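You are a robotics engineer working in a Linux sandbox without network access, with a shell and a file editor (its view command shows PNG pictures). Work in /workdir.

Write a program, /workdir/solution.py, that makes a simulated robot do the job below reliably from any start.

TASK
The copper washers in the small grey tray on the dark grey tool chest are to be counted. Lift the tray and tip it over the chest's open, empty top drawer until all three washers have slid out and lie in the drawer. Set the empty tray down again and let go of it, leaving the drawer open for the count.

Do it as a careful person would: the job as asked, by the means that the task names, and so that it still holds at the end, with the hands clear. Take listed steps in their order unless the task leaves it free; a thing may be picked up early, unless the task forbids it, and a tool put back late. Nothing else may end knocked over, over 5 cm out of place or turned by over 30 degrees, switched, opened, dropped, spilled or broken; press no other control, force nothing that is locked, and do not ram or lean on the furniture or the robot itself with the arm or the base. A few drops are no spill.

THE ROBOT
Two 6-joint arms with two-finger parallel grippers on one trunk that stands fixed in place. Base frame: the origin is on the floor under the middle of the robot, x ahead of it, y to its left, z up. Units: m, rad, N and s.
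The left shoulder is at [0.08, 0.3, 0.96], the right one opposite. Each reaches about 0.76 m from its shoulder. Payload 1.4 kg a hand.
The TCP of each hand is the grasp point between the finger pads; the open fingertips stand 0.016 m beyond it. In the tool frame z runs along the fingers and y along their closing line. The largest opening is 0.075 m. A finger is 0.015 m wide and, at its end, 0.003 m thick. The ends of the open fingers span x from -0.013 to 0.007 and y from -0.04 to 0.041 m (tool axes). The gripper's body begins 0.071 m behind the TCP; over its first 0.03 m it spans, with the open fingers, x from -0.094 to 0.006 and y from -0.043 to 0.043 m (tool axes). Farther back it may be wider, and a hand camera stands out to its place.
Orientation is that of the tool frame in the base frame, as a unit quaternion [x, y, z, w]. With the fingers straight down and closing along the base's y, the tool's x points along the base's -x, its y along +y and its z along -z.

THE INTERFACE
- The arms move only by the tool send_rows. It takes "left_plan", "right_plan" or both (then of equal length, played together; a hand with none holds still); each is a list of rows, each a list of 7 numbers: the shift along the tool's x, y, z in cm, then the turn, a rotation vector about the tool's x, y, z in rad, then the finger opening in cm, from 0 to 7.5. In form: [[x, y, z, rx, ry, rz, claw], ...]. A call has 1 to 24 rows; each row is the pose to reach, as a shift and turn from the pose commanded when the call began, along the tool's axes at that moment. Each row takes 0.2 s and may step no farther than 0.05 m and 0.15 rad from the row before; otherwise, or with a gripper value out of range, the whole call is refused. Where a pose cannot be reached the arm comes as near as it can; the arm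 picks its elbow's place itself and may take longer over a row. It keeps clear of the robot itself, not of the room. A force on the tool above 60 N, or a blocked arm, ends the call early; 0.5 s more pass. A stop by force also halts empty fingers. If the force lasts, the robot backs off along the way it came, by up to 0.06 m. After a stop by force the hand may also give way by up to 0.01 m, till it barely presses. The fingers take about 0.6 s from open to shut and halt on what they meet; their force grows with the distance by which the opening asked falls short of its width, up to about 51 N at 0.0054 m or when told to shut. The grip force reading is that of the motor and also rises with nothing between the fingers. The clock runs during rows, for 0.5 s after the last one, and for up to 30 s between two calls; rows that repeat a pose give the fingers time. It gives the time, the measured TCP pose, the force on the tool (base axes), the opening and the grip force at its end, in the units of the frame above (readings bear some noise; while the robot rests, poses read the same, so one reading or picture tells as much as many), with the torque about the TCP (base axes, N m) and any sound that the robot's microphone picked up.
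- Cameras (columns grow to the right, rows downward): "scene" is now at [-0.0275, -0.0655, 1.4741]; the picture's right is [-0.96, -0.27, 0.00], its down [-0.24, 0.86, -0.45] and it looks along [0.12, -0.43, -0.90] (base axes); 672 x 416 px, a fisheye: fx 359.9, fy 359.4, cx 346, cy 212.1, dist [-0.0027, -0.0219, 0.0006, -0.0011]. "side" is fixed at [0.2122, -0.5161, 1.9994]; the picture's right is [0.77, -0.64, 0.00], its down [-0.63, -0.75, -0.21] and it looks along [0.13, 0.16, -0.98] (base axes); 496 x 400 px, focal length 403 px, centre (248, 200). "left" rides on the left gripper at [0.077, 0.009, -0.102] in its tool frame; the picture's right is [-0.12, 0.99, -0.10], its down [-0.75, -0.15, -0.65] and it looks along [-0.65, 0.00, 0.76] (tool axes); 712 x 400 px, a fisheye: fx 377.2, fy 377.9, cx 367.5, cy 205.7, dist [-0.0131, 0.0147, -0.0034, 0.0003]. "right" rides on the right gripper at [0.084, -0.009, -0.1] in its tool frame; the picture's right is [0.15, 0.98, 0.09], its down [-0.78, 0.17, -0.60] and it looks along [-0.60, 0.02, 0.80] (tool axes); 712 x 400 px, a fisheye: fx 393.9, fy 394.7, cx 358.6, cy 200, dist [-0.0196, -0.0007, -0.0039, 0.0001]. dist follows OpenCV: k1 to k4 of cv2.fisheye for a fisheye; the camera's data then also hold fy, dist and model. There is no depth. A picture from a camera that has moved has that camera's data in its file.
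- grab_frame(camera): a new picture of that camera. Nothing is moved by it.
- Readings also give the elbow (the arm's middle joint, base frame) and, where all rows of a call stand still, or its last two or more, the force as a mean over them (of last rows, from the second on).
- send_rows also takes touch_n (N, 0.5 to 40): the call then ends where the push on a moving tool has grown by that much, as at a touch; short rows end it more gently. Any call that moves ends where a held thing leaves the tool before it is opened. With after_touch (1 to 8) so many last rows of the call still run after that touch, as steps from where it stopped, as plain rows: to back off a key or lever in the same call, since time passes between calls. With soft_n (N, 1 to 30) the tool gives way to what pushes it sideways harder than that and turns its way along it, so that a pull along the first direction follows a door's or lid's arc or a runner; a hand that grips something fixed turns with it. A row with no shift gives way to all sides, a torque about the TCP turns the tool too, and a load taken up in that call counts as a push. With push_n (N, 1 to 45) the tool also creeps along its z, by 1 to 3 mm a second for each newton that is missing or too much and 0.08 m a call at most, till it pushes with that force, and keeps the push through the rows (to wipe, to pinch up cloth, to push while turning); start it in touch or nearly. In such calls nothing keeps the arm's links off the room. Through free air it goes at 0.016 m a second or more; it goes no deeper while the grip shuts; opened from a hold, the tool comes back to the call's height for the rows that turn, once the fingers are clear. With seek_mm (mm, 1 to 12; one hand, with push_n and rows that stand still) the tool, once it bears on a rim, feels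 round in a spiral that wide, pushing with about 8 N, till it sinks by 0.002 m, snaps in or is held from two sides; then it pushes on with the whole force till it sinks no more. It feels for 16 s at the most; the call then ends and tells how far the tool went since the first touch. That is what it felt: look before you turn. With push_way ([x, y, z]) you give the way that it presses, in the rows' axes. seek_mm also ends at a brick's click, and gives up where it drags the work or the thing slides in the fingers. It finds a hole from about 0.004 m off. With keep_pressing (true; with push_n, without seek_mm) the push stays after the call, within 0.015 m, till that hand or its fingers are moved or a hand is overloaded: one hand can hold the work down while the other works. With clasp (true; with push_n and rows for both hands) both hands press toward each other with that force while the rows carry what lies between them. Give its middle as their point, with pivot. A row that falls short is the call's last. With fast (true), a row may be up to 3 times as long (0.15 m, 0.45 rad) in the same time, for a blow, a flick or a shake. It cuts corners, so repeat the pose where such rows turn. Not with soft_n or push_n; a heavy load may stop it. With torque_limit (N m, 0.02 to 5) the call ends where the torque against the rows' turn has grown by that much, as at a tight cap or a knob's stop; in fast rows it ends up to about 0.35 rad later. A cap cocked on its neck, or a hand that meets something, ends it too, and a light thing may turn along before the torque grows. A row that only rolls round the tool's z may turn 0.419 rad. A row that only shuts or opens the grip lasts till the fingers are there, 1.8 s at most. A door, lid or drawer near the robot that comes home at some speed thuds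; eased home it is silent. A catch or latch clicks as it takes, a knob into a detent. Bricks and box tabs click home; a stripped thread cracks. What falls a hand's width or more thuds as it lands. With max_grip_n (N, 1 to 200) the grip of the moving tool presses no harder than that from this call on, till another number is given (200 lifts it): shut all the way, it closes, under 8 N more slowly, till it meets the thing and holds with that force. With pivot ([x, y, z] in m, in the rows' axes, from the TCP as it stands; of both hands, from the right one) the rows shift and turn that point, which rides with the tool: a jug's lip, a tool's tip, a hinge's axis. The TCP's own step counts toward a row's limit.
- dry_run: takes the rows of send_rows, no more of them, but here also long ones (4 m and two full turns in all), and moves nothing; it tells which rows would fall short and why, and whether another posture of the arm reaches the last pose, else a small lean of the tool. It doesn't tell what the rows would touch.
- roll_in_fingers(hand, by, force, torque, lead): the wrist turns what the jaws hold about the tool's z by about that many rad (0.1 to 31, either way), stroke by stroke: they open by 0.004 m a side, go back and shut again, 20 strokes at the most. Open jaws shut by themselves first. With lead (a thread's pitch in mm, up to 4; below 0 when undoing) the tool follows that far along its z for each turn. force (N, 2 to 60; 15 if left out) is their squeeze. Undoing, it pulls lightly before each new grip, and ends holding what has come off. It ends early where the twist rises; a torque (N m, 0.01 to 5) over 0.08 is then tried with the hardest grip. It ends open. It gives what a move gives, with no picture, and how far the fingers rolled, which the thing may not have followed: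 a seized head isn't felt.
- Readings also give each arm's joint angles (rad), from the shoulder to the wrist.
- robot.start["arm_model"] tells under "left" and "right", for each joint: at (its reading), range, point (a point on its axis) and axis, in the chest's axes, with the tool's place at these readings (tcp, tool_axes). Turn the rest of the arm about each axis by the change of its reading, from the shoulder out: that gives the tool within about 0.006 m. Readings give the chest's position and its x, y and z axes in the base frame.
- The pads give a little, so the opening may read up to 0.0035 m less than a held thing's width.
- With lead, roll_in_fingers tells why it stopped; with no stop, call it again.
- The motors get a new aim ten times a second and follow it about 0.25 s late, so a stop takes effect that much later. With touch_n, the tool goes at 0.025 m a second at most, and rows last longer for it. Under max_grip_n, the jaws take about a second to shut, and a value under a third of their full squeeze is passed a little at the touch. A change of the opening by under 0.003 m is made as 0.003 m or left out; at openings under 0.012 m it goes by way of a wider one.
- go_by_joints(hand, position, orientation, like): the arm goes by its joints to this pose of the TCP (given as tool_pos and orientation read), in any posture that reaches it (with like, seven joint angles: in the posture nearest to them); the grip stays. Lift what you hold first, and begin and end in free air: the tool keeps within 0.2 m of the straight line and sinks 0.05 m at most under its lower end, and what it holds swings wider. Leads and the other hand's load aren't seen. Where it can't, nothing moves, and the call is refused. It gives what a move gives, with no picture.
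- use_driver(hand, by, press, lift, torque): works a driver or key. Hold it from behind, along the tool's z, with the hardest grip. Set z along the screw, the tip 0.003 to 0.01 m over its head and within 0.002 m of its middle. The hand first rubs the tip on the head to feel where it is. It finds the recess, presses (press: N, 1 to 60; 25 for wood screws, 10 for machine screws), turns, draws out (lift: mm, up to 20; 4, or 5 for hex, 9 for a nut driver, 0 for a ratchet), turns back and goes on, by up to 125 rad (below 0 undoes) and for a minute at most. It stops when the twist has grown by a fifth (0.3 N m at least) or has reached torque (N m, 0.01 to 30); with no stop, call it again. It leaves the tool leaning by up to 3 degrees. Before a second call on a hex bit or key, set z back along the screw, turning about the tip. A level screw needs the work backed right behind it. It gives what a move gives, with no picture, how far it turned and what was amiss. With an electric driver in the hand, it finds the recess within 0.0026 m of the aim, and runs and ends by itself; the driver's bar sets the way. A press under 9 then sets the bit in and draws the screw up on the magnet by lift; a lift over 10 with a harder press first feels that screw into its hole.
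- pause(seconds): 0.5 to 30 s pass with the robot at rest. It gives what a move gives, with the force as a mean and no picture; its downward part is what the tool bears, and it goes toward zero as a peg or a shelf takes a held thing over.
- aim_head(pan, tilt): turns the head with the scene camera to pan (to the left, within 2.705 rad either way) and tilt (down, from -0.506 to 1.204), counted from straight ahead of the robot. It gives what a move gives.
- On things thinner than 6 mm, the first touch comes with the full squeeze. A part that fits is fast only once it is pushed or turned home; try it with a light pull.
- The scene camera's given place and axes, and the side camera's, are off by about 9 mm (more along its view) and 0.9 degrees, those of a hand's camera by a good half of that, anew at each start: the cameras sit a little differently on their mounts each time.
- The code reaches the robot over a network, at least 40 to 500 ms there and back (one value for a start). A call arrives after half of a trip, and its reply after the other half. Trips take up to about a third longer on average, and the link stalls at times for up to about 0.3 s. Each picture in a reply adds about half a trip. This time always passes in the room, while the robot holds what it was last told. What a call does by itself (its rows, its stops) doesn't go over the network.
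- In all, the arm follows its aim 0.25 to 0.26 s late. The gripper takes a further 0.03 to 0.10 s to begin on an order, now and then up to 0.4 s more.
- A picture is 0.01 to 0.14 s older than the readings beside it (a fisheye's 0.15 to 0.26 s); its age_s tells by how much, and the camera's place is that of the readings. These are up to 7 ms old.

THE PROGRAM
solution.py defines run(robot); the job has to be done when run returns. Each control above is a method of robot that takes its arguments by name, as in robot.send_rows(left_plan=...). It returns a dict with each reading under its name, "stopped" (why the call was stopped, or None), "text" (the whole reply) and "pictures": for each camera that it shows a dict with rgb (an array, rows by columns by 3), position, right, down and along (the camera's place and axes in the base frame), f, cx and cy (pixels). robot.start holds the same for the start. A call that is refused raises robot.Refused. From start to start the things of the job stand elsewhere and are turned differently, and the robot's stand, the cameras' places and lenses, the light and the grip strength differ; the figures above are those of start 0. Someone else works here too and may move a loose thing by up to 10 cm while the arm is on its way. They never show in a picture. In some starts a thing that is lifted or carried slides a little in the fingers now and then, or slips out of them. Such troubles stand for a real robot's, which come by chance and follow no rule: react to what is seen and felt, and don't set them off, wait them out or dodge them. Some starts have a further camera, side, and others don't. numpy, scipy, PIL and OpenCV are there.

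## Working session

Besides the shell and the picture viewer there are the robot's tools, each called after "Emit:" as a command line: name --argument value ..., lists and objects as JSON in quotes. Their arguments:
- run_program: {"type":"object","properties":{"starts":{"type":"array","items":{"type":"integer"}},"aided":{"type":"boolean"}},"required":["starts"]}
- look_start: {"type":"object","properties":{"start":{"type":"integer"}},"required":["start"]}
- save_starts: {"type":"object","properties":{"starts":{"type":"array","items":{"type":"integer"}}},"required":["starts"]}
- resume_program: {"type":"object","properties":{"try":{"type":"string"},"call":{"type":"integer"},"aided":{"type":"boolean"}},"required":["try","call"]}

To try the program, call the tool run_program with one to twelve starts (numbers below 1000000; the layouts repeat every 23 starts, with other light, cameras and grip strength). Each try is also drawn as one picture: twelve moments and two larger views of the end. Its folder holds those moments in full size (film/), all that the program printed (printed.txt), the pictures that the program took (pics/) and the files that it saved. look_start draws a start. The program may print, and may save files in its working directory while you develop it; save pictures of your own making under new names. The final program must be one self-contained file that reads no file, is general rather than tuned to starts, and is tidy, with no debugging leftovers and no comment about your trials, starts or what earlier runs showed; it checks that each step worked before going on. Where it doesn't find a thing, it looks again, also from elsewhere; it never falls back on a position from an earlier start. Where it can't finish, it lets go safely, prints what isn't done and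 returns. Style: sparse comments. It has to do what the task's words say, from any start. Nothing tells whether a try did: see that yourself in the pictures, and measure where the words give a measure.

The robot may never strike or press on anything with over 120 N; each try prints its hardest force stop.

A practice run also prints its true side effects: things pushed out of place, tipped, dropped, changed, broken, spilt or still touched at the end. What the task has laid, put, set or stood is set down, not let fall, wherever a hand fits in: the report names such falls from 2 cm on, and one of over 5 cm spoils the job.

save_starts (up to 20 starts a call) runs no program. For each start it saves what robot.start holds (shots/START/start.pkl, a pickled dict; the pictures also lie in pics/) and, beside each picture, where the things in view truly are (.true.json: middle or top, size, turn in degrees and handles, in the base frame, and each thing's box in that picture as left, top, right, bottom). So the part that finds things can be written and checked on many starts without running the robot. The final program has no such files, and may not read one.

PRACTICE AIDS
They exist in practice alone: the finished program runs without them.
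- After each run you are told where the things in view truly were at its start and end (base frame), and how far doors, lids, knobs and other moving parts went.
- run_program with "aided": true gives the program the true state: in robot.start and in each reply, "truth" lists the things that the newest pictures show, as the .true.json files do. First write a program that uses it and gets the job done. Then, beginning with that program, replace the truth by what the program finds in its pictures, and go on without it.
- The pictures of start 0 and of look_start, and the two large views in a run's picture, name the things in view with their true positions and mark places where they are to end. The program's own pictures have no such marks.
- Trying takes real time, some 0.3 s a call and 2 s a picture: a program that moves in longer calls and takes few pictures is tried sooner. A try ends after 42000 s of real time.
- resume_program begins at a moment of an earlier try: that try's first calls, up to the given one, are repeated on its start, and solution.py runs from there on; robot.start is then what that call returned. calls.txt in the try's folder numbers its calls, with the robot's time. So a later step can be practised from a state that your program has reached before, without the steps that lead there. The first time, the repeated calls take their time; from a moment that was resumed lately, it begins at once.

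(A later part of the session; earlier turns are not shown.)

```bash
cd /workdir && cat src/10_base.py src/20_kin.py src/30_picture.py src/40_chest.py
```

```text
"""Tip the washers out of the grey tray into the open top drawer, then set the tray down again."""
from itertools import product
from types import SimpleNamespace

import cv2
import numpy as np
from scipy.spatial.distance import cdist
from scipy.spatial.transform import Rotation

UP = np.array([0.0, 0.0, 1.0])
MOVING = [0, 1, 3, 4, 5, 6]
WIDE_OPEN, AJAR = 0.075, 0.032

# Tray frame: origin under its middle, x along its long walls.
TRAY_HALF = np.array([0.065, 0.05])
TRAY_HEIGHT = 0.03
TRAY_WALL = 0.003
TRAY_CORNERS = np.array([[x * TRAY_HALF[0], y * TRAY_HALF[1], z] for z in (0, TRAY_HEIGHT)
                         for x, y in ((-1, -1), (1, -1), (1, 1), (-1, 1))])
WASHERS = 3
ATTEMPTS = 8

# Chest frame: origin at the middle of the top's front edge, y into the chest.
TOP_HALF, TOP_DEPTH = 0.303, 0.435
DRAWER_HALF = 0.24
DRAWER_FLOOR, DRAWER_SIDE, DRAWER_FRONT = -0.151, -0.06, -0.05
CLUTTER_HEIGHT = 0.125
BENCH_HEIGHT = 0.84  # where the search for the top begins

# Boxes round the parts of the robot that its left arm could meet; mirrored for the right arm.
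PLATE = (-0.08, -0.41, 0.845), (0.155, 0.41, 0.895)
SHOULDER = (0.01, 0.25, 0.86), (0.12, 0.35, 1.01)
IDLE_ARM = (-0.1, -0.5, 0.95), (0.38, -0.25, 1.35)


def rotation(vector):
    return Rotation.from_rotvec(vector).as_matrix()


def rotation_vector(matrix):
    return Rotation.from_matrix(matrix).as_rotvec()


def yawed(angle):
    return rotation(np.multiply.outer(angle, UP))


def heading(yaw):
    return np.stack([np.cos(yaw), np.sin(yaw), np.zeros_like(yaw)], -1)


def bearing(vector):
    return np.arctan2(vector[..., 1], vector[..., 0])


def wrap(angle, period=2 * np.pi):
    return (angle + period / 2) % period - period / 2


def dot(a, b):
    return (a * b).sum(-1)


def norm(vector):
    return np.linalg.norm(vector, axis=-1)


class Pose:
    """A rigid placement, or a batch of them along the leading axes."""

    def __init__(self, pos, rot=np.eye(3)):
        self.pos, self.rot = np.asarray(pos, float), np.asarray(rot, float)

    def __matmul__(self, other):
        return Pose(self.pos + (self.rot @ other.pos[..., None])[..., 0], self.rot @ other.rot)

    def __getitem__(self, index):
        return Pose(self.pos[index], self.rot[index])

    def inverse(self):
        back = np.swapaxes(self.rot, -1, -2)
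        return Pose(-(back @ self.pos[..., None])[..., 0], back)

    def place(self, points):
        return self.pos[..., None, :] + np.asarray(points) @ np.swapaxes(self.rot, -1, -2)

    def local(self, points):
        return (points - self.pos) @ self.rot

    def shifted(self, by):
        return Pose(self.pos + by, self.rot)

    def toward(self, other, share):
        turn = rotation(share * rotation_vector(other.rot @ self.rot.T))
        return Pose(self.pos + share * (other.pos - self.pos), turn @ self.rot)

    def distance(self, other):
        return norm(other.pos - self.pos), norm(rotation_vector(other.rot @ self.rot.T))

    @property
    def yaw(self):
        return bearing(self.rot[..., 0])

    @property
    def tilt(self):
        return np.arccos(np.clip(self.rot[..., 2, 2], -1, 1))


def tool_axes(yaw, lean):
    """Fingers leaning from straight down toward the yaw, closing level, the camera beneath."""
    z = heading(yaw) * np.sin(lean)[..., None] - UP * np.cos(lean)[..., None]
    y = heading(yaw + np.pi / 2)
    return np.stack([np.cross(y, z), y, z], -1)
# Balls (x, y, z, radius) that cover the hand behind its fingertips, in the tool frame.
HAND_BALLS = np.array([(-0.018, 0, -0.028, 0.022), (-0.075, 0, -0.095, 0.02), (0.04, 0, -0.118, 0.008)]
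                      + [(x, y, -0.068, 0.022) for x in (-0.078, -0.044, -0.01) for y in (-0.027, 0.027)]
                      + [(-0.044, 0, z, 0.033) for z in (-0.1, -0.13, -0.165)])


class Kinematics:
    """Closed-form model of one arm: a yaw joint, three pitch joints, then wrist swing and roll."""

    def __init__(self, start, hand):
        model = start["arm_model"][hand]
        self.axes = np.array(model["axis"])[MOVING]
        self.axes /= norm(self.axes)[:, None]
        self.points = np.array(model["point"])[MOVING] + start["chest position"]
        self.at = np.array(model["at"])[MOVING]
        self.low, self.high = np.array(model["range"])[MOVING].T
        self.tool = Pose(np.add(model["tcp"], start["chest position"]),
                         Rotation.from_matrix(np.transpose(model["tool_axes"])).as_matrix())
        self.camera = np.array([0.088, 0.0, -0.112])
        points, axes = self.points, self.axes
        across = axes[1]
        out = np.cross(across, UP)
        meet = np.linalg.lstsq(np.c_[axes[4], -axes[5]], points[5] - points[4], rcond=None)[0]
        wrist = points[5] + meet[1] * axes[5]
        chain = np.diff([*points[1:4], wrist], axis=0)
        self.base = np.r_[points[0, :2], points[1, 2]]
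        self.offset = (points[1] - points[0]) @ out
        self.links = np.hypot(chain @ out, chain[:, 2])
        self.wrist = self.tool.local(wrist)
        self.signs = np.sign([axes[0, 2], *(-axes[1:4] @ across),
                              axes[4] @ np.cross(chain[2], across), axes[5] @ self.tool.rot[:, 2]])
        self.zero = np.zeros(6)
        self.zero = self.at - self.solve(self.tool).joints

    def pose(self, joints):
        pose = self.tool
        for i in reversed(range(6)):
            turn = rotation(self.axes[i] * (joints[i] - self.at[i]))
            pose = Pose(self.points[i] - turn @ self.points[i], turn) @ pose
        return pose

    def solve(self, tool):
        """The posture for each tool pose: joints, their slack, the spare reach and balls that cover the arm."""
        upper, fore, short = self.links
        wrist = tool.pos + tool.rot @ self.wrist
        yaw = bearing(wrist - self.base)
        out, across = heading(yaw), heading(yaw + np.pi / 2)

        def raised(angle):
            return out * np.cos(angle)[..., None] + UP * np.sin(angle)[..., None]

        x, z = tool.rot[..., 0], tool.rot[..., 2]
        pitch = wrap(np.arctan2(z[..., 2], dot(z, out)) + 1) - 1
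        link = raised(pitch)
        hinge = np.cross(across, link)
        swing = np.arcsin(np.clip(dot(z, across), -1, 1))
        roll = np.arctan2(dot(np.cross(hinge, x), z), dot(hinge, x))
        shoulder, knuckle = self.base + self.offset * out, wrist - short * link
        span = knuckle - shoulder
        bend = np.arccos(np.clip((dot(span, span) - upper ** 2 - fore ** 2) / (2 * upper * fore), -1, 1))
        rise = np.arctan2(span[..., 2], dot(span, out)) + np.arctan2(fore * np.sin(bend), upper + fore * np.cos(bend))
        elbow = shoulder + upper * raised(rise)
        joints = np.stack([yaw, rise, -bend, pitch - rise + bend, swing, roll], -1) * self.signs + self.zero

        hand = np.vstack([HAND_BALLS, [*self.camera, 0.017]])
        crook = elbow + 0.06 * raised(rise - bend + 1.33)
        arm = [(wrist - 0.06 * hinge, 0.042), (wrist - 0.055 * hinge - 0.045 * link, 0.04), (knuckle, 0.048),
               *[(knuckle + share * (crook - knuckle), 0.037) for share in (0.2, 0.4, 0.6, 0.8)],
               (crook, 0.05), (elbow, 0.052)]
        return SimpleNamespace(
            joints=joints, spare=upper + fore - norm(span), shoulder=shoulder,
            slack=np.minimum(joints - self.low, self.high - joints).min(-1),
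            balls=np.concatenate([tool.place(hand[:, :3]), np.stack([ball for ball, _ in arm], -2)], -2),
            radii=np.r_[hand[:, 3], [radius for _, radius in arm]])
class Picture:
    def __init__(self, data):
        self.rgb = white_balanced(np.asarray(data["rgb"], np.float32))
        self.grey = self.rgb.mean(-1)
        axes = np.array([data["right"], data["down"], data["along"]], float).T
        self.camera = Pose(data["position"], Rotation.from_matrix(axes).as_matrix())
        self.focal = np.array([data["f"], data.get("fy", data["f"])], float)
        self.centre = np.array([data["cx"], data["cy"]], float)
        self.dist = data["dist"] if data.get("model") == "fisheye" else None
        self.clear = np.ones(self.rgb.shape[:2], np.float32)
        self.fields = {}

    def radius(self, angle):
        if self.dist is None:
            return np.tan(np.minimum(angle, 1.5))
        return angle * np.polyval([*self.dist[::-1], 1.0], np.minimum(angle, 1.2) ** 2)

    def project(self, points):
        local = self.camera.local(points)
        off = np.hypot(local[..., 0], local[..., 1]) + 1e-12
        scale = self.radius(np.arctan2(off, local[..., 2])) / off
        return local[..., :2] * scale[..., None] * self.focal + self.centre

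    def hull(self, points):
        return cv2.convexHull(np.round(self.project(points)).astype(np.int32))

    def hide(self, points):
        """Leave the convex outline of these points out of all searches."""
        cv2.fillConvexPoly(self.clear, self.hull(points), 0.0)
        self.fields = {}

    def hide_balls(self, centres, radii):
        ring = heading(np.linspace(0, 2 * np.pi, 12, endpoint=False))
        ball = np.vstack([np.roll(ring, shift, axis=1) for shift in range(3)])
        for centre, radius in zip(centres, radii):
            if self.camera.local(centre)[2] > radius:
                self.hide(centre + radius * ball)

    def fill_from(self, other):
        """Takes what is hidden here from another picture of the same view."""
        both, missing = self.clear * other.clear > 0, self.clear < other.clear
        self.rgb[missing] = other.rgb[missing] * np.median((self.rgb[both] + 1) / (other.rgb[both] + 1), 0)
        self.grey, self.clear, self.fields = self.rgb.mean(-1), np.maximum(self.clear, other.clear), {}

    def colours(self, points):
        pixels = self.project(points)
        return sample(self.rgb, pixels), sample(self.clear, pixels)

    def edge_support(self, edges, blur):
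        """For each edge (..., 2, 3), how well the picture steps from dark on its right to bright on its left."""
        if blur not in self.fields:
            self.fields[blur] = edge_field(self.grey, self.clear, blur)
        share = np.linspace(0, 1, 17)[:, None]
        pixels = self.project(edges[..., :1, :] * (1 - share) + edges[..., 1:, :] * share)
        along = np.diff(pixels, axis=-2)
        slope = sample(self.fields[blur], pixels[..., :-1, :] + along / 2)
        across = slope[..., 0] * along[..., 1] - slope[..., 1] * along[..., 0]
        return (across / (norm(along) + 1e-6)).mean(-1)


def white_balanced(rgb):
    """Takes out the colour cast, read off the commonest near-grey."""
    pixels = blurred(rgb, 2)[::4, ::4].reshape(-1, 3)
    tints = np.log(pixels[(pixels.min(1) > 15) & (pixels.max(1) < 240)])
    tints -= tints.mean(1, keepdims=True)
    cast = np.zeros(3)
    for width in (0.15, 0.1, 0.1, 0.06, 0.06, 0.06):
        weights = np.exp(-(norm(tints - cast) / width) ** 2)
        cast = weights @ tints / (weights.sum() + 1e-9)
    return rgb * np.exp(-cast).astype(np.float32)


def dullness(rgb):
    """1 for dark grey, 0 for anything bright or coloured."""
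    high, low = rgb.max(-1), rgb.min(-1)
    return np.clip(2 - (high - low) / (0.15 * high + 4), 0, 1) * np.clip((150 - high) / 40, 0, 1)


def sample(image, pixels):
    grid = pixels.reshape(-1, pixels.shape[-2], 2).astype(np.float32)
    return cv2.remap(image, grid, None, cv2.INTER_LINEAR).reshape(pixels.shape[:-1] + image.shape[2:])


def blurred(image, sigma):
    return cv2.GaussianBlur(image, (0, 0), sigma)


def edge_field(grey, clear, blur):
    """Brightness gradient, relative to the local brightness and saturating at length 1."""
    down, right = np.gradient(blurred(grey, blur))
    gain = 2.5 * np.hypot(blur, 1.0) / (blurred(grey, 3 * blur + 1) + 10)
    slope = np.stack([right, down], -1) * gain[..., None]
    keep = cv2.erode(clear, np.ones((5, 5), np.uint8))
    return (slope * (keep / np.hypot(norm(slope), 0.4))[..., None]).astype(np.float32)


def outline(corners):
    corners = np.asarray(corners, float)
    return np.stack([corners, np.roll(corners, -1, axis=0)], 1)


def place_edges(pose, edges):
    placed = pose.place(edges.reshape(*edges.shape[:-3], -1, 3))
    return placed.reshape(*placed.shape[:-2], -1, 2, 3)


def climb(score, start, spread, rounds=10, count=200):
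    """Cross-entropy search for the parameters with the highest score."""
    random = np.random.default_rng(0)
    best = mean = np.asarray(start, float)
    cloud = np.diag(np.asarray(spread, float))
    for _ in range(rounds):
        trials = np.vstack([best, mean + random.normal(size=(count, len(cloud))) @ cloud])
        elite = trials[np.argsort(-score(trials))[:count // 10]]
        cloud = (elite - (mean + elite.mean(0)) / 2) / np.sqrt(len(elite)) * 1.15
        best, mean = elite[0], elite.mean(0)
    return best


def level_grid(middle, reach, step):
    ticks = np.arange(-round(reach / step), round(reach / step) + 1) * step
    x, y = np.meshgrid(ticks, ticks)
    return middle + np.stack([x, y, np.zeros_like(x)], -1)


class LevelView:
    """A picture redrawn on a level plane, where flat outlines can be searched by correlation."""

    def __init__(self, picture, middle, reach, step):
        self.step, self.points = step, level_grid(middle, reach, step)
        fine = level_grid(middle, round(reach / step) * step, step / 3)
        rgb, clear = picture.colours(fine)
        self.field = edge_field(rgb.mean(-1), clear, 3.0)[::3, ::3]
        self.dull = blurred((dullness(rgb) - 0.5) * clear, 1.5)[::3, ::3].copy()

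    def support(self, edges):
        """Mean edge support of the outline, set down at each point of the plane."""
        half = int(np.abs(edges[..., :2]).max() / self.step) + 2
        kernel = np.zeros((2 * half + 1, 2 * half + 1, 2), np.float32)
        for a, b in edges[..., :2] / self.step:
            count = int(2 * norm(b - a)) + 2
            cells = np.round(np.linspace(a, b, count)).astype(int) + half
            np.add.at(kernel, (cells[:, 1], cells[:, 0]), np.array([a[1] - b[1], b[0] - a[0]]) / count)
        kernel /= norm(np.diff(edges[..., :2], axis=1)).sum() / self.step
        return sum(cv2.filter2D(self.field[..., i].copy(), -1, kernel[..., i].copy(), borderType=cv2.BORDER_CONSTANT)
                   for i in range(2))

    def dull_within(self, corners):
        half = int(np.abs(corners[:, :2]).max() / self.step) + 2
        kernel = np.zeros((2 * half + 1, 2 * half + 1), np.float32)
        cv2.fillConvexPoly(kernel, np.round(corners[:, :2] / self.step).astype(np.int32) + half, 1.0)
        return cv2.filter2D(self.dull, -1, kernel / kernel.sum(), borderType=cv2.BORDER_CONSTANT)


def peaks(scores, count, apart):
    """Indices (layer, row, column) of the best scores that lie some cells apart."""
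    best, found = scores.max(0), []
    for _ in range(count):
        row, column = np.unravel_index(best.argmax(), best.shape)
        found.append((scores[:, row, column].argmax(), row, column))
        cv2.circle(best, (int(column), int(row)), apart, -1e3, -1)
    return found
TOP_EDGES = np.array([
    [[-TOP_HALF, 0, 0], [-TOP_HALF, TOP_DEPTH, 0]],
    [[-TOP_HALF, TOP_DEPTH, 0], [TOP_HALF, TOP_DEPTH, 0]],
    [[TOP_HALF, TOP_DEPTH, 0], [TOP_HALF, 0, 0]],
    [[0.2, 0, -0.04], [-0.2, 0, -0.04]],
    [[-TOP_HALF, 0, -0.005], [TOP_HALF, 0, -0.005]],
])
# The drawer's front panel, handle bar and sides, from the panel's inner face.
DRAWER_EDGES = np.concatenate([
    outline([[x, y, DRAWER_FRONT] for x, y in ((-0.25, -0.015), (0.25, -0.015), (0.25, 0), (-0.25, 0))]),
    outline([[x, y, -0.08] for x, y in ((-0.235, -0.053), (0.235, -0.053), (0.235, -0.037), (-0.235, -0.037))]),
    [[[-0.245, 0, DRAWER_SIDE], [-0.245, 0.16, DRAWER_SIDE]], [[0.245, 0.16, DRAWER_SIDE], [0.245, 0, DRAWER_SIDE]]],
])
TOP_AREA = np.array([[-0.28, 0.02, 0], [0.28, 0.02, 0], [0.28, 0.41, 0], [-0.28, 0.41, 0]])
DRAWER_AREA = np.array([[-0.22, -0.15, 0], [0.22, -0.15, 0], [0.22, 0, 0], [-0.22, 0, 0]])


def fit_chest(picture, pose, gap):
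    edges = np.concatenate([TOP_EDGES, DRAWER_EDGES])
    slides = np.arange(len(edges)) >= len(TOP_EDGES)
    weights = np.clip(norm(edges[:, 1] - edges[:, 0]), 0.04, 0.45)

    def support(trials, blur):
        opened = edges - np.multiply.outer(np.outer(trials[:, 4], slides), [[0, 1, 0]])
        poses = Pose(trials[:, :3], yawed(trials[:, 3]))
        return picture.edge_support(place_edges(poses, opened), blur)

    def score(trials, blur):
        return support(trials, blur) @ weights / weights.sum() - 0.01 * ((trials[:, 2] - pose.pos[2]) / 0.02) ** 2

    best = climb(lambda t: score(t, 2.0), [*pose.pos, pose.yaw, gap], [0.012, 0.012, 0.008, 0.025, 0.012], 6)
    best = climb(lambda t: score(t, 1.0), best, [0.004, 0.004, 0.004, 0.008, 0.004], 8)
    seen = support(best[None], 1.0)[0]
    quality = min(np.average(seen[part], weights=weights[part]) for part in (slides, ~slides))
    return SimpleNamespace(pose=Pose(best[:3], yawed(best[3])), gap=best[4], quality=quality, eye=picture.camera.pos)


def find_chest(picture):
    """The chest's pose and the gap by which its top drawer stands open."""
    step = 0.01
    top = LevelView(picture, np.array([0, 0, BENCH_HEIGHT]), 1.5, step)
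    rim = LevelView(picture, np.array([0, 0, BENCH_HEIGHT - 0.07]), 1.5, step)
    yaws, gaps = np.radians(np.arange(0, 360, 4)), np.arange(0.13, 0.32, step)
    scores, openings = [], []
    for yaw in yaws:
        turned = Pose(np.zeros(3), yawed(yaw))
        inward = turned.rot[:, 1]
        front = rim.support(place_edges(turned, DRAWER_EDGES))
        pulled = np.array([np.roll(front, np.round(gap * inward[1::-1] / step).astype(int), (0, 1)) for gap in gaps])
        facing = (top.points @ inward > 0.25) & (norm(top.points[..., :2]) < 1.15)
        parts = np.array([top.support(place_edges(turned, TOP_EDGES[:3])), pulled.max(0)])
        dull = np.minimum(top.dull_within(turned.place(TOP_AREA)), rim.dull_within(turned.place(DRAWER_AREA)))
        scores.append((parts.sum(0) + parts.min(0) + 3 * np.minimum(dull, 0.2)) * facing)
        openings.append(pulled.argmax(0).astype(np.uint8))
    scores = np.array(scores)
    fits = [fit_chest(picture, Pose(top.points[row, column], yawed(yaws[i])), gaps[openings[i][row, column]])
            for i, row, column in peaks(scores, 3, 2) if scores[i, row, column] >= scores.max() - 0.25]
    return max(fits, key=lambda fit: fit.quality)


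def refit_top(picture, guess, tray):
    """The top's pose in a hand's picture, held to the plane that the tray stands on."""
    start = yawed(-tray.yaw) @ (guess.pos - tray.pos) * [1, 1, 0]
    weights = np.array([1, 0.5, 1, 0.5, 1]) / 4

    def poses(trials):
        turned = Pose(np.zeros(3), rotation(trials[..., 3:] * [0.015, 0.015, 0.03]))
        return tray @ turned @ Pose(start + trials[..., :3] * [0.025, 0.025, 0.001], yawed(guess.yaw - tray.yaw))

    def score(trials, blur):
        return picture.edge_support(place_edges(poses(trials), TOP_EDGES), blur) @ weights - 0.003 * dot(trials, trials)

    best = climb(lambda t: score(t, 6.0), np.zeros(6), np.ones(6), 8, 600)
    best = climb(lambda t: score(t, 2.5), best, np.full(6, 0.3))
    return SimpleNamespace(pose=poses(best), quality=score(best, 2.5))
```

```bash
cd /workdir && cat src/45_mask.py src/50_tray.py src/55_things.py
```

```text
# One finger's outline as the hand camera sees it, from its inner face, in the tool frame.
FINGER = np.array([(0.006, 0.0186, -0.04), (0.006, 0.0074, -0.013), (0.006, 0.0016, 0.015), (0.006, 0, 0.015),
                   (-0.008, 0, 0.015), (-0.027, 0, -0.012), (-0.04, 0, -0.035)])


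def fit_mount(given, views):
    """The hand camera's true place in the tool frame, from the fingers in its (picture, opening) views."""
    weights = np.tile([1, 1, 0.2, 0.5, 1, 0.6], 2) / 8.6
    finger = outline(FINGER)[:-1]

    def mounts(trials):
        return given @ Pose(trials[..., :3] * [0.0035, 0.0035, 0.008], rotation(trials[..., 3:] * 0.006))

    def score(trials, blur):
        tools, total = mounts(trials).inverse(), 0
        for picture, gap in views:
            edges = finger + [0, gap / 2, 0]
            edges = np.concatenate([edges[:, ::-1], edges * [1, -1, 1]])
            total += picture.edge_support(place_edges(picture.camera @ tools, edges), blur) @ weights
        return total / len(views) - 0.003 * dot(trials, trials)

    best = climb(lambda t: score(t, 4.0), np.zeros(6), np.ones(6), 6, 400)
    return mounts(climb(lambda t: score(t, 1.5), best, [0.3, 0.3, 0.3, 0.7, 0.7, 0.7]))


def hide_robot(picture, postures):
    (x0, y0, _), (x1, y1, z) = PLATE
    for y in np.arange(y0, y1 - 0.01, (y1 - y0) / 6):
        picture.hide(np.array([[x, y + side, z] for x in (x0 / 2, x1 + 0.012) for side in (0, (y1 - y0) / 6)]))
    for posture in postures:
        upper_arm = np.linspace(posture.shoulder - 0.03 * UP, posture.balls[-1], 7)
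        picture.hide_balls([*posture.balls, *upper_arm], np.r_[posture.radii, [0.04] * 7] + 0.012)
def tray_edges(picture, pose):
    """The tray's silhouette from this camera, and the inner edges of its near rim."""
    pixels = picture.project(pose.place(TRAY_CORNERS)).astype(np.float32)
    hull = cv2.convexHull(pixels, clockwise=True, returnPoints=False).ravel()
    pairs = {frozenset(pair) for pair in zip(hull, np.roll(hull, -1))}
    rim = outline(TRAY_CORNERS[4:] - np.sign(TRAY_CORNERS[4:]) * [TRAY_WALL, TRAY_WALL, 0])[:, ::-1]
    from_above = pose.local(picture.camera.pos)[2] > TRAY_HEIGHT + 0.01
    near = [from_above and frozenset((4 + i, 4 + (i + 1) % 4)) not in pairs for i in range(4)]
    return outline(TRAY_CORNERS[hull]), rim[near]


def fit_tray(picture, guess, modes, blurs):
    """Fits the tray's edges. Each mode is a likely error of the guess: a shift and a rotation vector."""
    def poses(trials):
        change = trials @ modes
        return Pose(guess.pos + change[..., :3], rotation(change[..., 3:]) @ guess.rot)

    best = np.zeros(len(modes))
    for blur in blurs:
        silhouette, rim = tray_edges(picture, poses(best))
        edges = np.concatenate([silhouette, rim])
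        weights = np.sqrt(norm(np.diff(picture.project(place_edges(poses(best), edges)), axis=1))[:, 0])
        weights /= weights[:len(silhouette)].sum()

        def score(trials):
            return picture.edge_support(place_edges(poses(trials), edges), blur) @ weights - 0.003 * dot(trials, trials)

        best = climb(score, best, np.full(len(modes), (blur / blurs[0]) ** 0.8), 4 + 2 * len(modes))
    tray = poses(best)
    tray.quality = picture.edge_support(place_edges(tray, silhouette), blurs[-1]) @ weights[:len(silhouette)]
    return tray


def level_modes(shift, turn):
    return np.diag([shift, shift, 0, 0, 0, turn])[[0, 1, 5]]


def free_modes(picture, guess, shift, depth, turn):
    sight = (guess.pos - picture.camera.pos) / norm(guess.pos - picture.camera.pos)
    modes = np.diag([shift, shift, shift, turn, turn, turn])
    modes[:3, :3] += (depth - shift) * np.outer(sight, sight)
    return modes


def find_tray(picture, middle, reach, from_hand):
    """The upright tray within reach of a point on the surface that it stands on."""
    view = LevelView(picture, middle + UP * TRAY_HEIGHT / 2, reach + 0.1, 0.005)
    eye = picture.camera.pos - middle - UP * TRAY_HEIGHT / 2
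    shapes = [(yaw, scale) for yaw in np.radians(np.arange(0, 180, 7.5)) for scale in (0.88, 1.0, 1.14)
              if from_hand or scale == 1.0]
    scores = []
    for yaw, scale in shapes:
        pose = Pose(middle, yawed(yaw))
        edges = place_edges(pose, tray_edges(picture, pose)[0]) - middle - UP * TRAY_HEIGHT / 2
        scores.append(view.support(scale * (eye + (edges - eye) * eye[2] / (eye[2] - edges[..., 2:]))))
    scores = np.array(scores) - (norm((view.points - middle)[..., :2]) > reach)
    fits = []
    for first, row, column in peaks(scores, 4, 6):
        # A tray turned by a quarter has much the same outline, so both turns are tried.
        near = norm(view.points - view.points[row, column]) < 0.03
        crosswise = np.array([abs(wrap(yaw - shapes[first][0], np.pi)) > 1.2 for yaw, _ in shapes])
        for i, row, column in (first, row, column), peaks(scores * near * crosswise[:, None, None], 1, 1)[0]:
            yaw, scale = shapes[i]
            pos = picture.camera.pos + (view.points[row, column] - picture.camera.pos) / scale - UP * TRAY_HEIGHT / 2
            guess = Pose(pos, yawed(yaw))
            if from_hand:
                fits.append(fit_tray(picture, guess, free_modes(picture, guess, 0.005, 0.02, 0.06), (4.0, 2.0, 1.0)))
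            else:
                fits.append(fit_tray(picture, guess, level_modes(0.005, 0.08), (1.5, 0.8)))
    return sorted(fits, key=lambda fit: -fit.quality)


def refit_tray(picture, guess, modes):
    """Fits the tray from close by, where its colour sets it off from the room behind better than its brightness."""
    inside = np.random.default_rng(0).uniform(-0.6, 0.6, (200, 3)) * TRAY_CORNERS[6] * [1, 1, 0.5]
    smooth = blurred(picture.rgb, 1.5) + 6
    colour = np.median(sample(smooth, picture.project(guess.place(inside + UP * TRAY_HEIGHT / 2))), 0) + 0.1
    ratio = np.log(smooth / colour)
    light = ratio.mean(-1)
    tint = norm(ratio - light[..., None])
    picture.grey = 60 + 100 * np.exp(np.minimum(light, 0) - 4 * np.maximum(light - 0.4, 0) - (tint / 0.1) ** 2)
    picture.fields = {}
    return fit_tray(picture, guess, modes, (10.0, 5.0, 2.5))


def held_modes(tool, tray, size):
    """How a pinched tray can have moved: along the pads and about their closing line, little else."""
    turns = tool.rot.T * np.array([[0.01], [0.06 * size], [0.01]])
    shifts = tool.rot.T * np.array([[0.005 * size], [0.001], [0.005 * size]])
    return np.block([[shifts, 0 * shifts], [np.cross(turns, tray.pos - tool.pos), turns]])
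def spot_tray(picture, chest):
    """The tray as the head sees it, on the top or in the drawer, or None."""
    areas = (((0, TOP_DEPTH / 2, 0), (TOP_HALF, TOP_DEPTH / 2 + 0.01)),
             ((0, 0.02 - chest.gap / 2, DRAWER_FLOOR), (DRAWER_HALF, chest.gap / 2 + 0.02)))
    fits = [fit for middle, half in areas for fit in find_tray(picture, chest.pose.place([middle])[0], 0.33, from_hand=False)
            if fit.quality > 0.68 and np.all(np.abs(chest.pose.local(fit.pos) - middle)[:2] < half)]
    return max(fits, key=lambda fit: fit.quality, default=None)


def find_clutter(picture, top, tray):
    """Where other things stand on the top, as points in the chest frame."""
    points = level_grid(np.array([0, TOP_DEPTH / 2, 0]), TOP_HALF + 0.03, 0.0025)
    inside = np.all(np.abs(points[..., :2] - [0, TOP_DEPTH / 2]) < [TOP_HALF - 0.025, TOP_DEPTH / 2 - 0.025], -1)
    rgb, clear = picture.colours(top.place(points))
    light = rgb.max(-1)
    own = np.zeros_like(picture.clear)
    if tray:
        cv2.fillConvexPoly(own, picture.hull(tray.place(TRAY_CORNERS)), 1.0)
    own = cv2.dilate(sample(own, picture.project(top.place(points))), np.ones((11, 11)))
    marked = (light > 2 * np.median(light[inside]) + 10) | (norm(edge_field(light, clear, 1.0)) > 0.75)
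    marked = (marked & inside & (clear > 0.5) & (own == 0)).astype(np.uint8)
    marked = cv2.morphologyEx(marked, cv2.MORPH_CLOSE, np.ones((9, 9)))
    marked = cv2.morphologyEx(marked, cv2.MORPH_OPEN, cv2.getStructuringElement(cv2.MORPH_ELLIPSE, (17, 17)))
    return points[::3, ::3][marked[::3, ::3] > 0]


def find_washers(picture, floor, half):
    """The copper rings on a rectangle of floor, as points in its frame."""
    step = 0.0015
    points = level_grid(0.003 * UP, max(half) + 0.02, step)
    inside = np.all(np.abs(points[..., :2]) < half, -1)
    rgb, clear = picture.colours(floor.place(points))
    warmth = np.log((rgb[..., 0] + 15) / (rgb[..., 2] + 15))
    copper = np.clip((warmth - np.median(warmth[inside]) - 0.05) / 0.15, 0, 1) * clear * inside
    radius = norm(level_grid(np.zeros(3), 0.018, step))
    ring = ((radius > 0.0095) & (radius < 0.0165)).astype(np.float32)
    found = []
    while len(found) < WASHERS:
        cover = cv2.filter2D(copper, -1, ring / ring.sum())
        row, column = np.unravel_index(cover.argmax(), cover.shape)
        if cover[row, column] < 0.22:
            break
        found.append(points[row, column])
        cv2.circle(copper, (int(column), int(row)), round(0.019 / step), 0.0, -1)
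    return found


def washers_in_tray(picture, tray):
    return len(find_washers(picture, tray.shifted(0.004 * UP), TRAY_HALF - TRAY_WALL))


def washers_in_drawer(picture, top, gap):
    rim = [(x * DRAWER_HALF, y, DRAWER_FRONT) for x, y in ((-1, 0.08), (-1, -gap), (1, -gap), (1, 0.08))]
    opening = top.place(np.concatenate([np.linspace(*edge, 9) for edge in outline(rim)]))
    picture.clear *= cv2.fillConvexPoly(np.zeros_like(picture.clear), picture.hull(opening), 1.0)
    washers = find_washers(picture, top @ Pose([0, 0.04 - gap / 2, DRAWER_FLOOR]), [DRAWER_HALF, gap / 2 + 0.04])
    note("count", washers, pic=picture, points=(top @ Pose([0, 0.04 - gap / 2, DRAWER_FLOOR])).place(np.reshape(washers, (-1, 3))))  #DBG
    return len(washers)
```

```bash
cd /workdir && cat src/60_plan.py src/70_arm.py
```

```text
TRAY_POINTS = np.concatenate([np.linspace(*edge, 3, endpoint=False)
                              for edge in (*outline(TRAY_CORNERS[:4]), *outline(TRAY_CORNERS[4:]))])
TIPS = np.radians([12, 25, 40, 55, 70, 88, 100, 108, 116, 124])


def box_distance(points, low, high):
    beyond = np.maximum(np.subtract(low, points), np.subtract(points, high))
    return norm(np.maximum(beyond, 0)) + np.minimum(beyond.max(-1), 0)


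def shortfall(value, wanted, unit):
    return (np.maximum(wanted - value, 0) / unit) ** 2


def stacked(poses):
    return Pose([pose.pos for pose in poses], [pose.rot for pose in poses])


class Planner:
    """Chooses poses for one arm that it can reach and that keep it clear of the chest and what stands on it."""

    def __init__(self, model, top, gap, clutter):
        self.model, self.top, self.gap = model, top, gap
        free = np.ones((200, 200), np.uint8)
        free[self.cell(clutter)] = 0
        self.free = 0.01 * cv2.distanceTransform(free, cv2.DIST_L2, 5)

    @staticmethod
    def cell(local):
        return tuple(np.clip(np.round(100 * local[..., i]).astype(int) + 100, 0, 199) for i in range(2))

    def from_clutter(self, points):
        local = self.top.local(points)
        return np.hypot(self.free[self.cell(local)], np.maximum(local[..., 2] - CLUTTER_HEIGHT, 0))

    def from_walls(self, points):
        local = self.top.local(points)
        local[..., 0] = np.abs(local[..., 0])
        return np.min([
            box_distance(local, (-1, 0, -1), (TOP_HALF, 1, 0)),
            box_distance(local, (DRAWER_HALF, -self.gap, -1), (DRAWER_HALF + 0.01, 1, DRAWER_SIDE)),
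            box_distance(local, (-1, -self.gap - 0.055, -1), (DRAWER_HALF + 0.01, -self.gap, DRAWER_FRONT)),
            *[box_distance(points * [1, np.sign(self.model.base[1]), 1], *box) for box in (PLATE, SHOULDER, IDLE_ARM)]], 0)

    def room(self, posture):
        above_floor = posture.balls[..., 2] - self.top.pos[2] - DRAWER_FLOOR
        gaps = np.min([self.from_walls(posture.balls), self.from_clutter(posture.balls), above_floor], 0)
        return (gaps - posture.radii).min(-1)

    def strain(self, posture, margin):
        return (shortfall(self.room(posture), margin, margin / 4) + shortfall(posture.slack, 0.25, 0.07)
                + shortfall(posture.spare, 0.02, 0.005))

    def viewpoint(self, point, mount, side):
        """A tool pose, well above the top, whose camera has the point in the open part of its picture."""
        swivel, lean, distance = np.array(list(product(np.linspace(-0.9, 0.9, 7), np.linspace(-0.2, 0.8, 11),
                                                       np.linspace(0.32, 0.44, 7)))).T
        axes = tool_axes(bearing(point - self.model.base) + swivel, lean)
        tools = Pose(point, axes) @ Pose(-mount.place(np.outer(distance, [0, -0.2, 0.98])))
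        height = tools.pos[:, 2] - self.top.pos[2]
        return tools[np.argmin(self.strain(self.model.solve(tools), 0.04) + shortfall(height, CLUTTER_HEIGHT + 0.025, 0.005)
                               + (swivel - 0.4 * side) ** 2 + (lean - 0.45) ** 2 + 5 * distance)]

    def grasp(self, tray, failed):
        """The tool's pose in the tray frame, pinching a wall near a corner, leaning as far as there is room."""
        grips, costs = [], []
        for quarter, side, lean in product(range(4), (-1, 1), np.radians(np.arange(0, 71, 5))):
            along, across = np.roll(TRAY_HALF, quarter)
            inset = max(0.03, 0.003 + 0.017 * np.tan(lean))
            height = 0.009 + 0.016 * np.cos(lean) + 0.005 * np.sin(lean)
            pinch = Pose([inset - along, side * (across - TRAY_WALL / 2), height], tool_axes(0.0, lean))
            grips.append(Pose(np.zeros(3), yawed(quarter * np.pi / 2)) @ pinch)
            costs.append(((lean - 1.03) / 0.25) ** 2 + quarter % 2 + 3 * sum(norm(grips[-1].pos - grip.pos) < 0.02 for grip in failed))
        tools = tray @ stacked(grips)
        postures = [self.model.solve(tools.shifted(share * self.way_up(tools))) for share in (0, 0.25, 0.5, 0.75, 1)]
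        strain = np.max([self.strain(posture, 0.025) for posture in postures], 0)
        crowding = shortfall((self.from_clutter(postures[0].balls) - postures[0].radii).min(-1), 0.08, 0.03)
        best = np.argmin(strain + crowding + costs)
        return SimpleNamespace(grip=grips[best], strain=strain[best], cost=strain[best] + costs[best])

    def way_up(self, tool):
        rise = np.maximum(self.top.pos[2] + 0.1 - tool.pos[..., 2:], 0)
        return rise * UP - 0.015 * heading(bearing(tool.pos - self.model.base))

    def way_out(self, tray, grip):
        """Two tool poses: the tray just lifted off the top, and carried straight from there to over the drawer."""
        lift, sideways, depth = np.array(list(product((0.04, CLUTTER_HEIGHT + 0.04), np.linspace(-0.12, 0.12, 9), (0.07, 0.1)))).T
        x, y, _ = self.top.local(tray.pos)
        moves = np.stack([sideways, -y - depth, np.full_like(lift, 0.01)], -1) @ self.top.rot.T
        path = tray.pos + lift[:, None] * UP + np.multiply.outer(np.linspace(0, 1, 9), moves)
        trays = Pose(path, np.broadcast_to(tray.rot, (*path.shape, 3)))
        crowding = shortfall(self.from_clutter(trays.place(TRAY_POINTS)).min(-1), 0.045, 0.012)
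        cost = (crowding + self.strain(self.model.solve(trays @ grip), 0.03)).mean(0)
        best = np.argmin(cost + 25 * lift + (sideways / 0.1) ** 2 + shortfall(0.12, np.abs(x + sideways), 0.03))
        return trays[0, best] @ grip, trays[-1, best] @ grip

    def place(self, home, grip):
        """A free place on the top that this grip reaches, as near to the tray's old pose as can be."""
        x, y, turn = np.array(list(product(*[np.linspace(-0.2, 0.2, 21)] * 2, np.radians(np.arange(0, 360, 15))))).T
        shifts = np.stack([x, y, np.full_like(x, self.top.pos[2] - home.pos[2])], -1) @ self.top.rot.T
        trays = Pose(home.pos + shifts, yawed(home.yaw + turn))
        local = self.top.local(trays.pos)
        inside = np.minimum(local[:, 1], TOP_HALF - np.abs(local[:, 0]))
        crowding = shortfall(self.from_clutter(trays.place(TRAY_POINTS)).min(-1), 0.035, 0.01)
        return trays[np.argmin(self.strain(self.model.solve(trays @ grip), 0.025) + crowding + shortfall(inside, 0.075, 0.01)
                               + norm(shifts) / 0.02 + np.abs(wrap(turn, np.pi)) / 0.2)]

    def pour(self, start, grip, tips):
        """Tool poses that tip the tray over its far corner, low in the drawer, with little turning of the joints."""
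        random = np.random.default_rng(0)
        across = -np.sign(grip.pos @ grip.rot[:, 1]) * np.round(grip.rot[:, 1])
        ahead = np.round(np.cross(grip.rot[:, 1], UP))
        lip = (ahead + across + UP) * TRAY_CORNERS[6]
        # A stage is the tray's yaw, the slant of its tipping from ahead to across, and the lip's place in the chest frame.
        low = np.array([-np.inf, 0.1, -0.16, 0.055 - self.gap, DRAWER_FLOOR + 0.04])
        high = np.array([np.inf, np.pi / 2, 0.16, -0.05, 0.1])

        def rate(stages, tip):
            down = np.outer(np.cos(stages[:, 1]), ahead) + np.outer(np.sin(stages[:, 1]), across)
            trays = self.top @ Pose(stages[:, 2:], yawed(stages[:, 0]) @ rotation(tip * np.cross(UP, down))) @ Pose(-lip)
            posture, points = self.model.solve(trays @ grip), trays.place(TRAY_POINTS)
            room = np.minimum(self.from_walls(points), self.from_clutter(points)).min(-1)
            strain = self.strain(posture, 0.04) + shortfall(room, 0.05, 0.015)
            miss = (stages[:, 2:] - [0, -self.gap / 2, low[4]]) / [0.2, 0.1, 0.015] * (tip > 1.4)
            return SimpleNamespace(stages=stages, tools=trays @ grip, joints=posture.joints, strain=strain,
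                                   cost=strain + dot(miss, miss))

        pools = [rate(random.uniform([-np.pi, *low[1:]], [np.pi, *high[1:4], low[4] + 0.07 if tip > 1.4 else high[4]],
                                     (5000, 5)), tip) for tip in tips]
        pools = [pool.stages[np.argsort(pool.cost)[:400]] for pool in pools]
        for turn in range(15):
            pools = [rate(stages, tip) for stages, tip in zip(pools, tips)]
            path, cost = cheapest_path(self.model.solve(start).joints, pools)
            chosen = list(zip(pools, path))
            changes = np.vstack([np.zeros(5), random.normal(size=(250, 5)) * [0.3, 0.3, 0.04, 0.03, 0.02] * 0.82 ** turn])
            pools = [np.clip(pool.stages[i] + changes, low, high) for pool, i in chosen]
        return SimpleNamespace(tools=[pool.tools[i] for pool, i in chosen], cost=cost,
                               strain=max(pool.strain[i] for pool, i in chosen))

    def showing(self, start, grip, eye):
        """A tool pose near the start that holds the tray level over the drawer, in plain view of the eye."""
        random = np.random.default_rng(0)
        places = random.uniform([-0.15, 0.08 - self.gap, 0.05], [0.15, -0.07, 0.1], (2000, 3))
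        trays = Pose(self.top.place(places), yawed(random.uniform(-1.5, 1.5, 2000)) @ (start @ grip.inverse()).rot)
        posture = self.model.solve(trays @ grip)
        points = trays.place(TRAY_POINTS)
        sights = (points - eye)[:, ::2] / norm(points - eye)[:, ::2, None]
        hidden = norm(np.cross(posture.balls[:, None] - eye, sights[:, :, None])) < posture.radii + 0.018
        travel = posture.joints - self.model.solve(start).joints
        crowding = shortfall(self.from_clutter(points).min(-1), 0.05, 0.01)
        return (trays @ grip)[np.argmin(self.strain(posture, 0.05) + crowding + dot(travel, travel)
                                        + 8 * hidden.any(-1).mean(-1))]


def cheapest_path(joints, pools):
    """One choice from each pool, so that their costs and the joints' travel from each to the next are least."""
    totals, before, links = np.zeros(1), joints[None], []
    for pool in pools:
        sums = totals + 3 * cdist(pool.joints, before, "sqeuclidean")
        links.append(sums.argmin(1))
        totals, before = sums.min(1) + pool.cost, pool.joints
    path = [totals.argmin()]
    for link in links[:0:-1]:
        path.insert(0, link[path[0]])
    return path, totals.min()
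class Setback(Exception):
    """A step did not work out; the job goes on with a fresh look."""


class Stuck(Exception):
    """The job cannot be finished."""


class Arm:
    def __init__(self, robot, hand):
        self.robot, self.hand = robot, hand
        self.model = Kinematics(robot.start, hand)
        self.read(robot.start)
        self.aim, self.opening = self.tool, WIDE_OPEN
        self.given_mount = self.mount = self.tool.inverse() @ Picture(self.frame()).camera
        self.model.camera = self.mount.pos - 0.012 * self.mount.rot[:, 2]
        self.views = []

    def read(self, reply):
        self.tool = Pose(reply[f"{self.hand}_tool_pos"], Rotation.from_quat(reply[f"{self.hand}_orientation"]).as_matrix())
        self.gap = reply[f"{self.hand}_finger_gap"]
        self.angles = [float(angle) for angle in reply[f"{self.hand}_joint angles"]]

    @property
    def holding(self):
        return self.opening == 0 and self.gap > 0.0008

    def frame(self):
        return self.robot.grab_frame(camera=self.hand)["pictures"][self.hand]

    def look(self, calibrate=False):
        self.follow([self.aim])
        data = self.frame()
        if calibrate:
            self.views = [*self.views[-3:], (Picture(data), self.gap)]
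            self.mount = fit_mount(self.given_mount, self.views)
        picture = Picture(data)
        picture.camera = picture.camera @ self.given_mount.inverse() @ self.mount
        return picture

    def levelling(self, tray):
        """The turn about the wrist that corrects the readings, given a tray that truly stands level."""
        wrist = self.tool.place([self.model.wrist])[0]
        return Pose(wrist, yawed(tray.yaw) @ tray.rot.T) @ Pose(-wrist)

    def follow(self, poses):
        for first in range(0, len(poses), 24):
            part, held = poses[first:first + 24], self.holding and self.gap < 0.012
            steps = [self.aim.inverse() @ pose for pose in part]
            rows = [np.r_[100 * step.pos, rotation_vector(step.rot), 100 * self.opening].tolist() for step in steps]
            reply = self.robot.send_rows(**{f"{self.hand}_plan": rows})
            self.read(reply)
            self.aim = self.tool if reply["stopped"] else part[-1]
            if held and not self.holding:
                raise Setback("the tray slipped out of the fingers")
            if reply["stopped"]:
                raise Setback(f"the {self.hand} arm was stopped: {reply['stopped']}")

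    def line(self, goal, step=0.03):
        shift, turn = self.aim.distance(goal)
        count = int(max(shift / step, turn / 0.12)) + 1
        self.follow([self.aim.toward(goal, (i + 1) / count) for i in range(count)])

    def swing(self, *goals):
        """Passes through the goals with every joint turning evenly."""
        poses = [self.aim]
        for goal in goals:
            ends = [self.model.solve(pose).joints for pose in (poses[-1], goal)]
            for count in range(2, 200):
                part = [poses[-1], *map(self.model.pose, np.linspace(*ends, count)[1:])]
                if np.all(np.array([a.distance(b) for a, b in zip(part, part[1:])]) < [0.04, 0.13]):
                    break
            poses += part[1:]
        self.follow(poses[1:])

    def settle(self, goal, within, tries=5):
        """Leads the command ahead of the soft joints until the tool itself is at the goal."""
        for _ in range(tries):
            error = goal.pos - self.tool.pos
            if norm(error * [0.5, 0.5, 1]) < within:
                return
            lead = Pose(self.aim.pos + error, goal.rot @ self.tool.rot.T @ self.aim.rot)
            shift, turn = goal.distance(lead)
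            self.line(goal.toward(lead, 1 / max(1, shift / 0.035, turn / 0.1)), 0.012)

    def grip(self, opening):
        self.opening = opening
        self.follow([self.aim] * 3)

    def park(self, across=False):
        """Folds the arm up by its shoulder, or lays it across the trunk to clear the view to its side."""
        turn, reach, height = (-1.2, 0.44, 0.07) if across else (0.4, 0.22, 0.1)
        yaw = turn * np.sign(self.model.base[1])
        goal = Pose(self.model.base + reach * heading(yaw) + height * UP, tool_axes(yaw, 0.5))
        if max(self.aim.distance(goal)) < 1e-6:
            return
        self.swing(goal)
        self.read(self.robot.go_by_joints(hand=self.hand, position=goal.pos.tolist(), like=self.angles,
                                          orientation=Rotation.from_matrix(goal.rot).as_quat().tolist()))
        self.aim = goal
```

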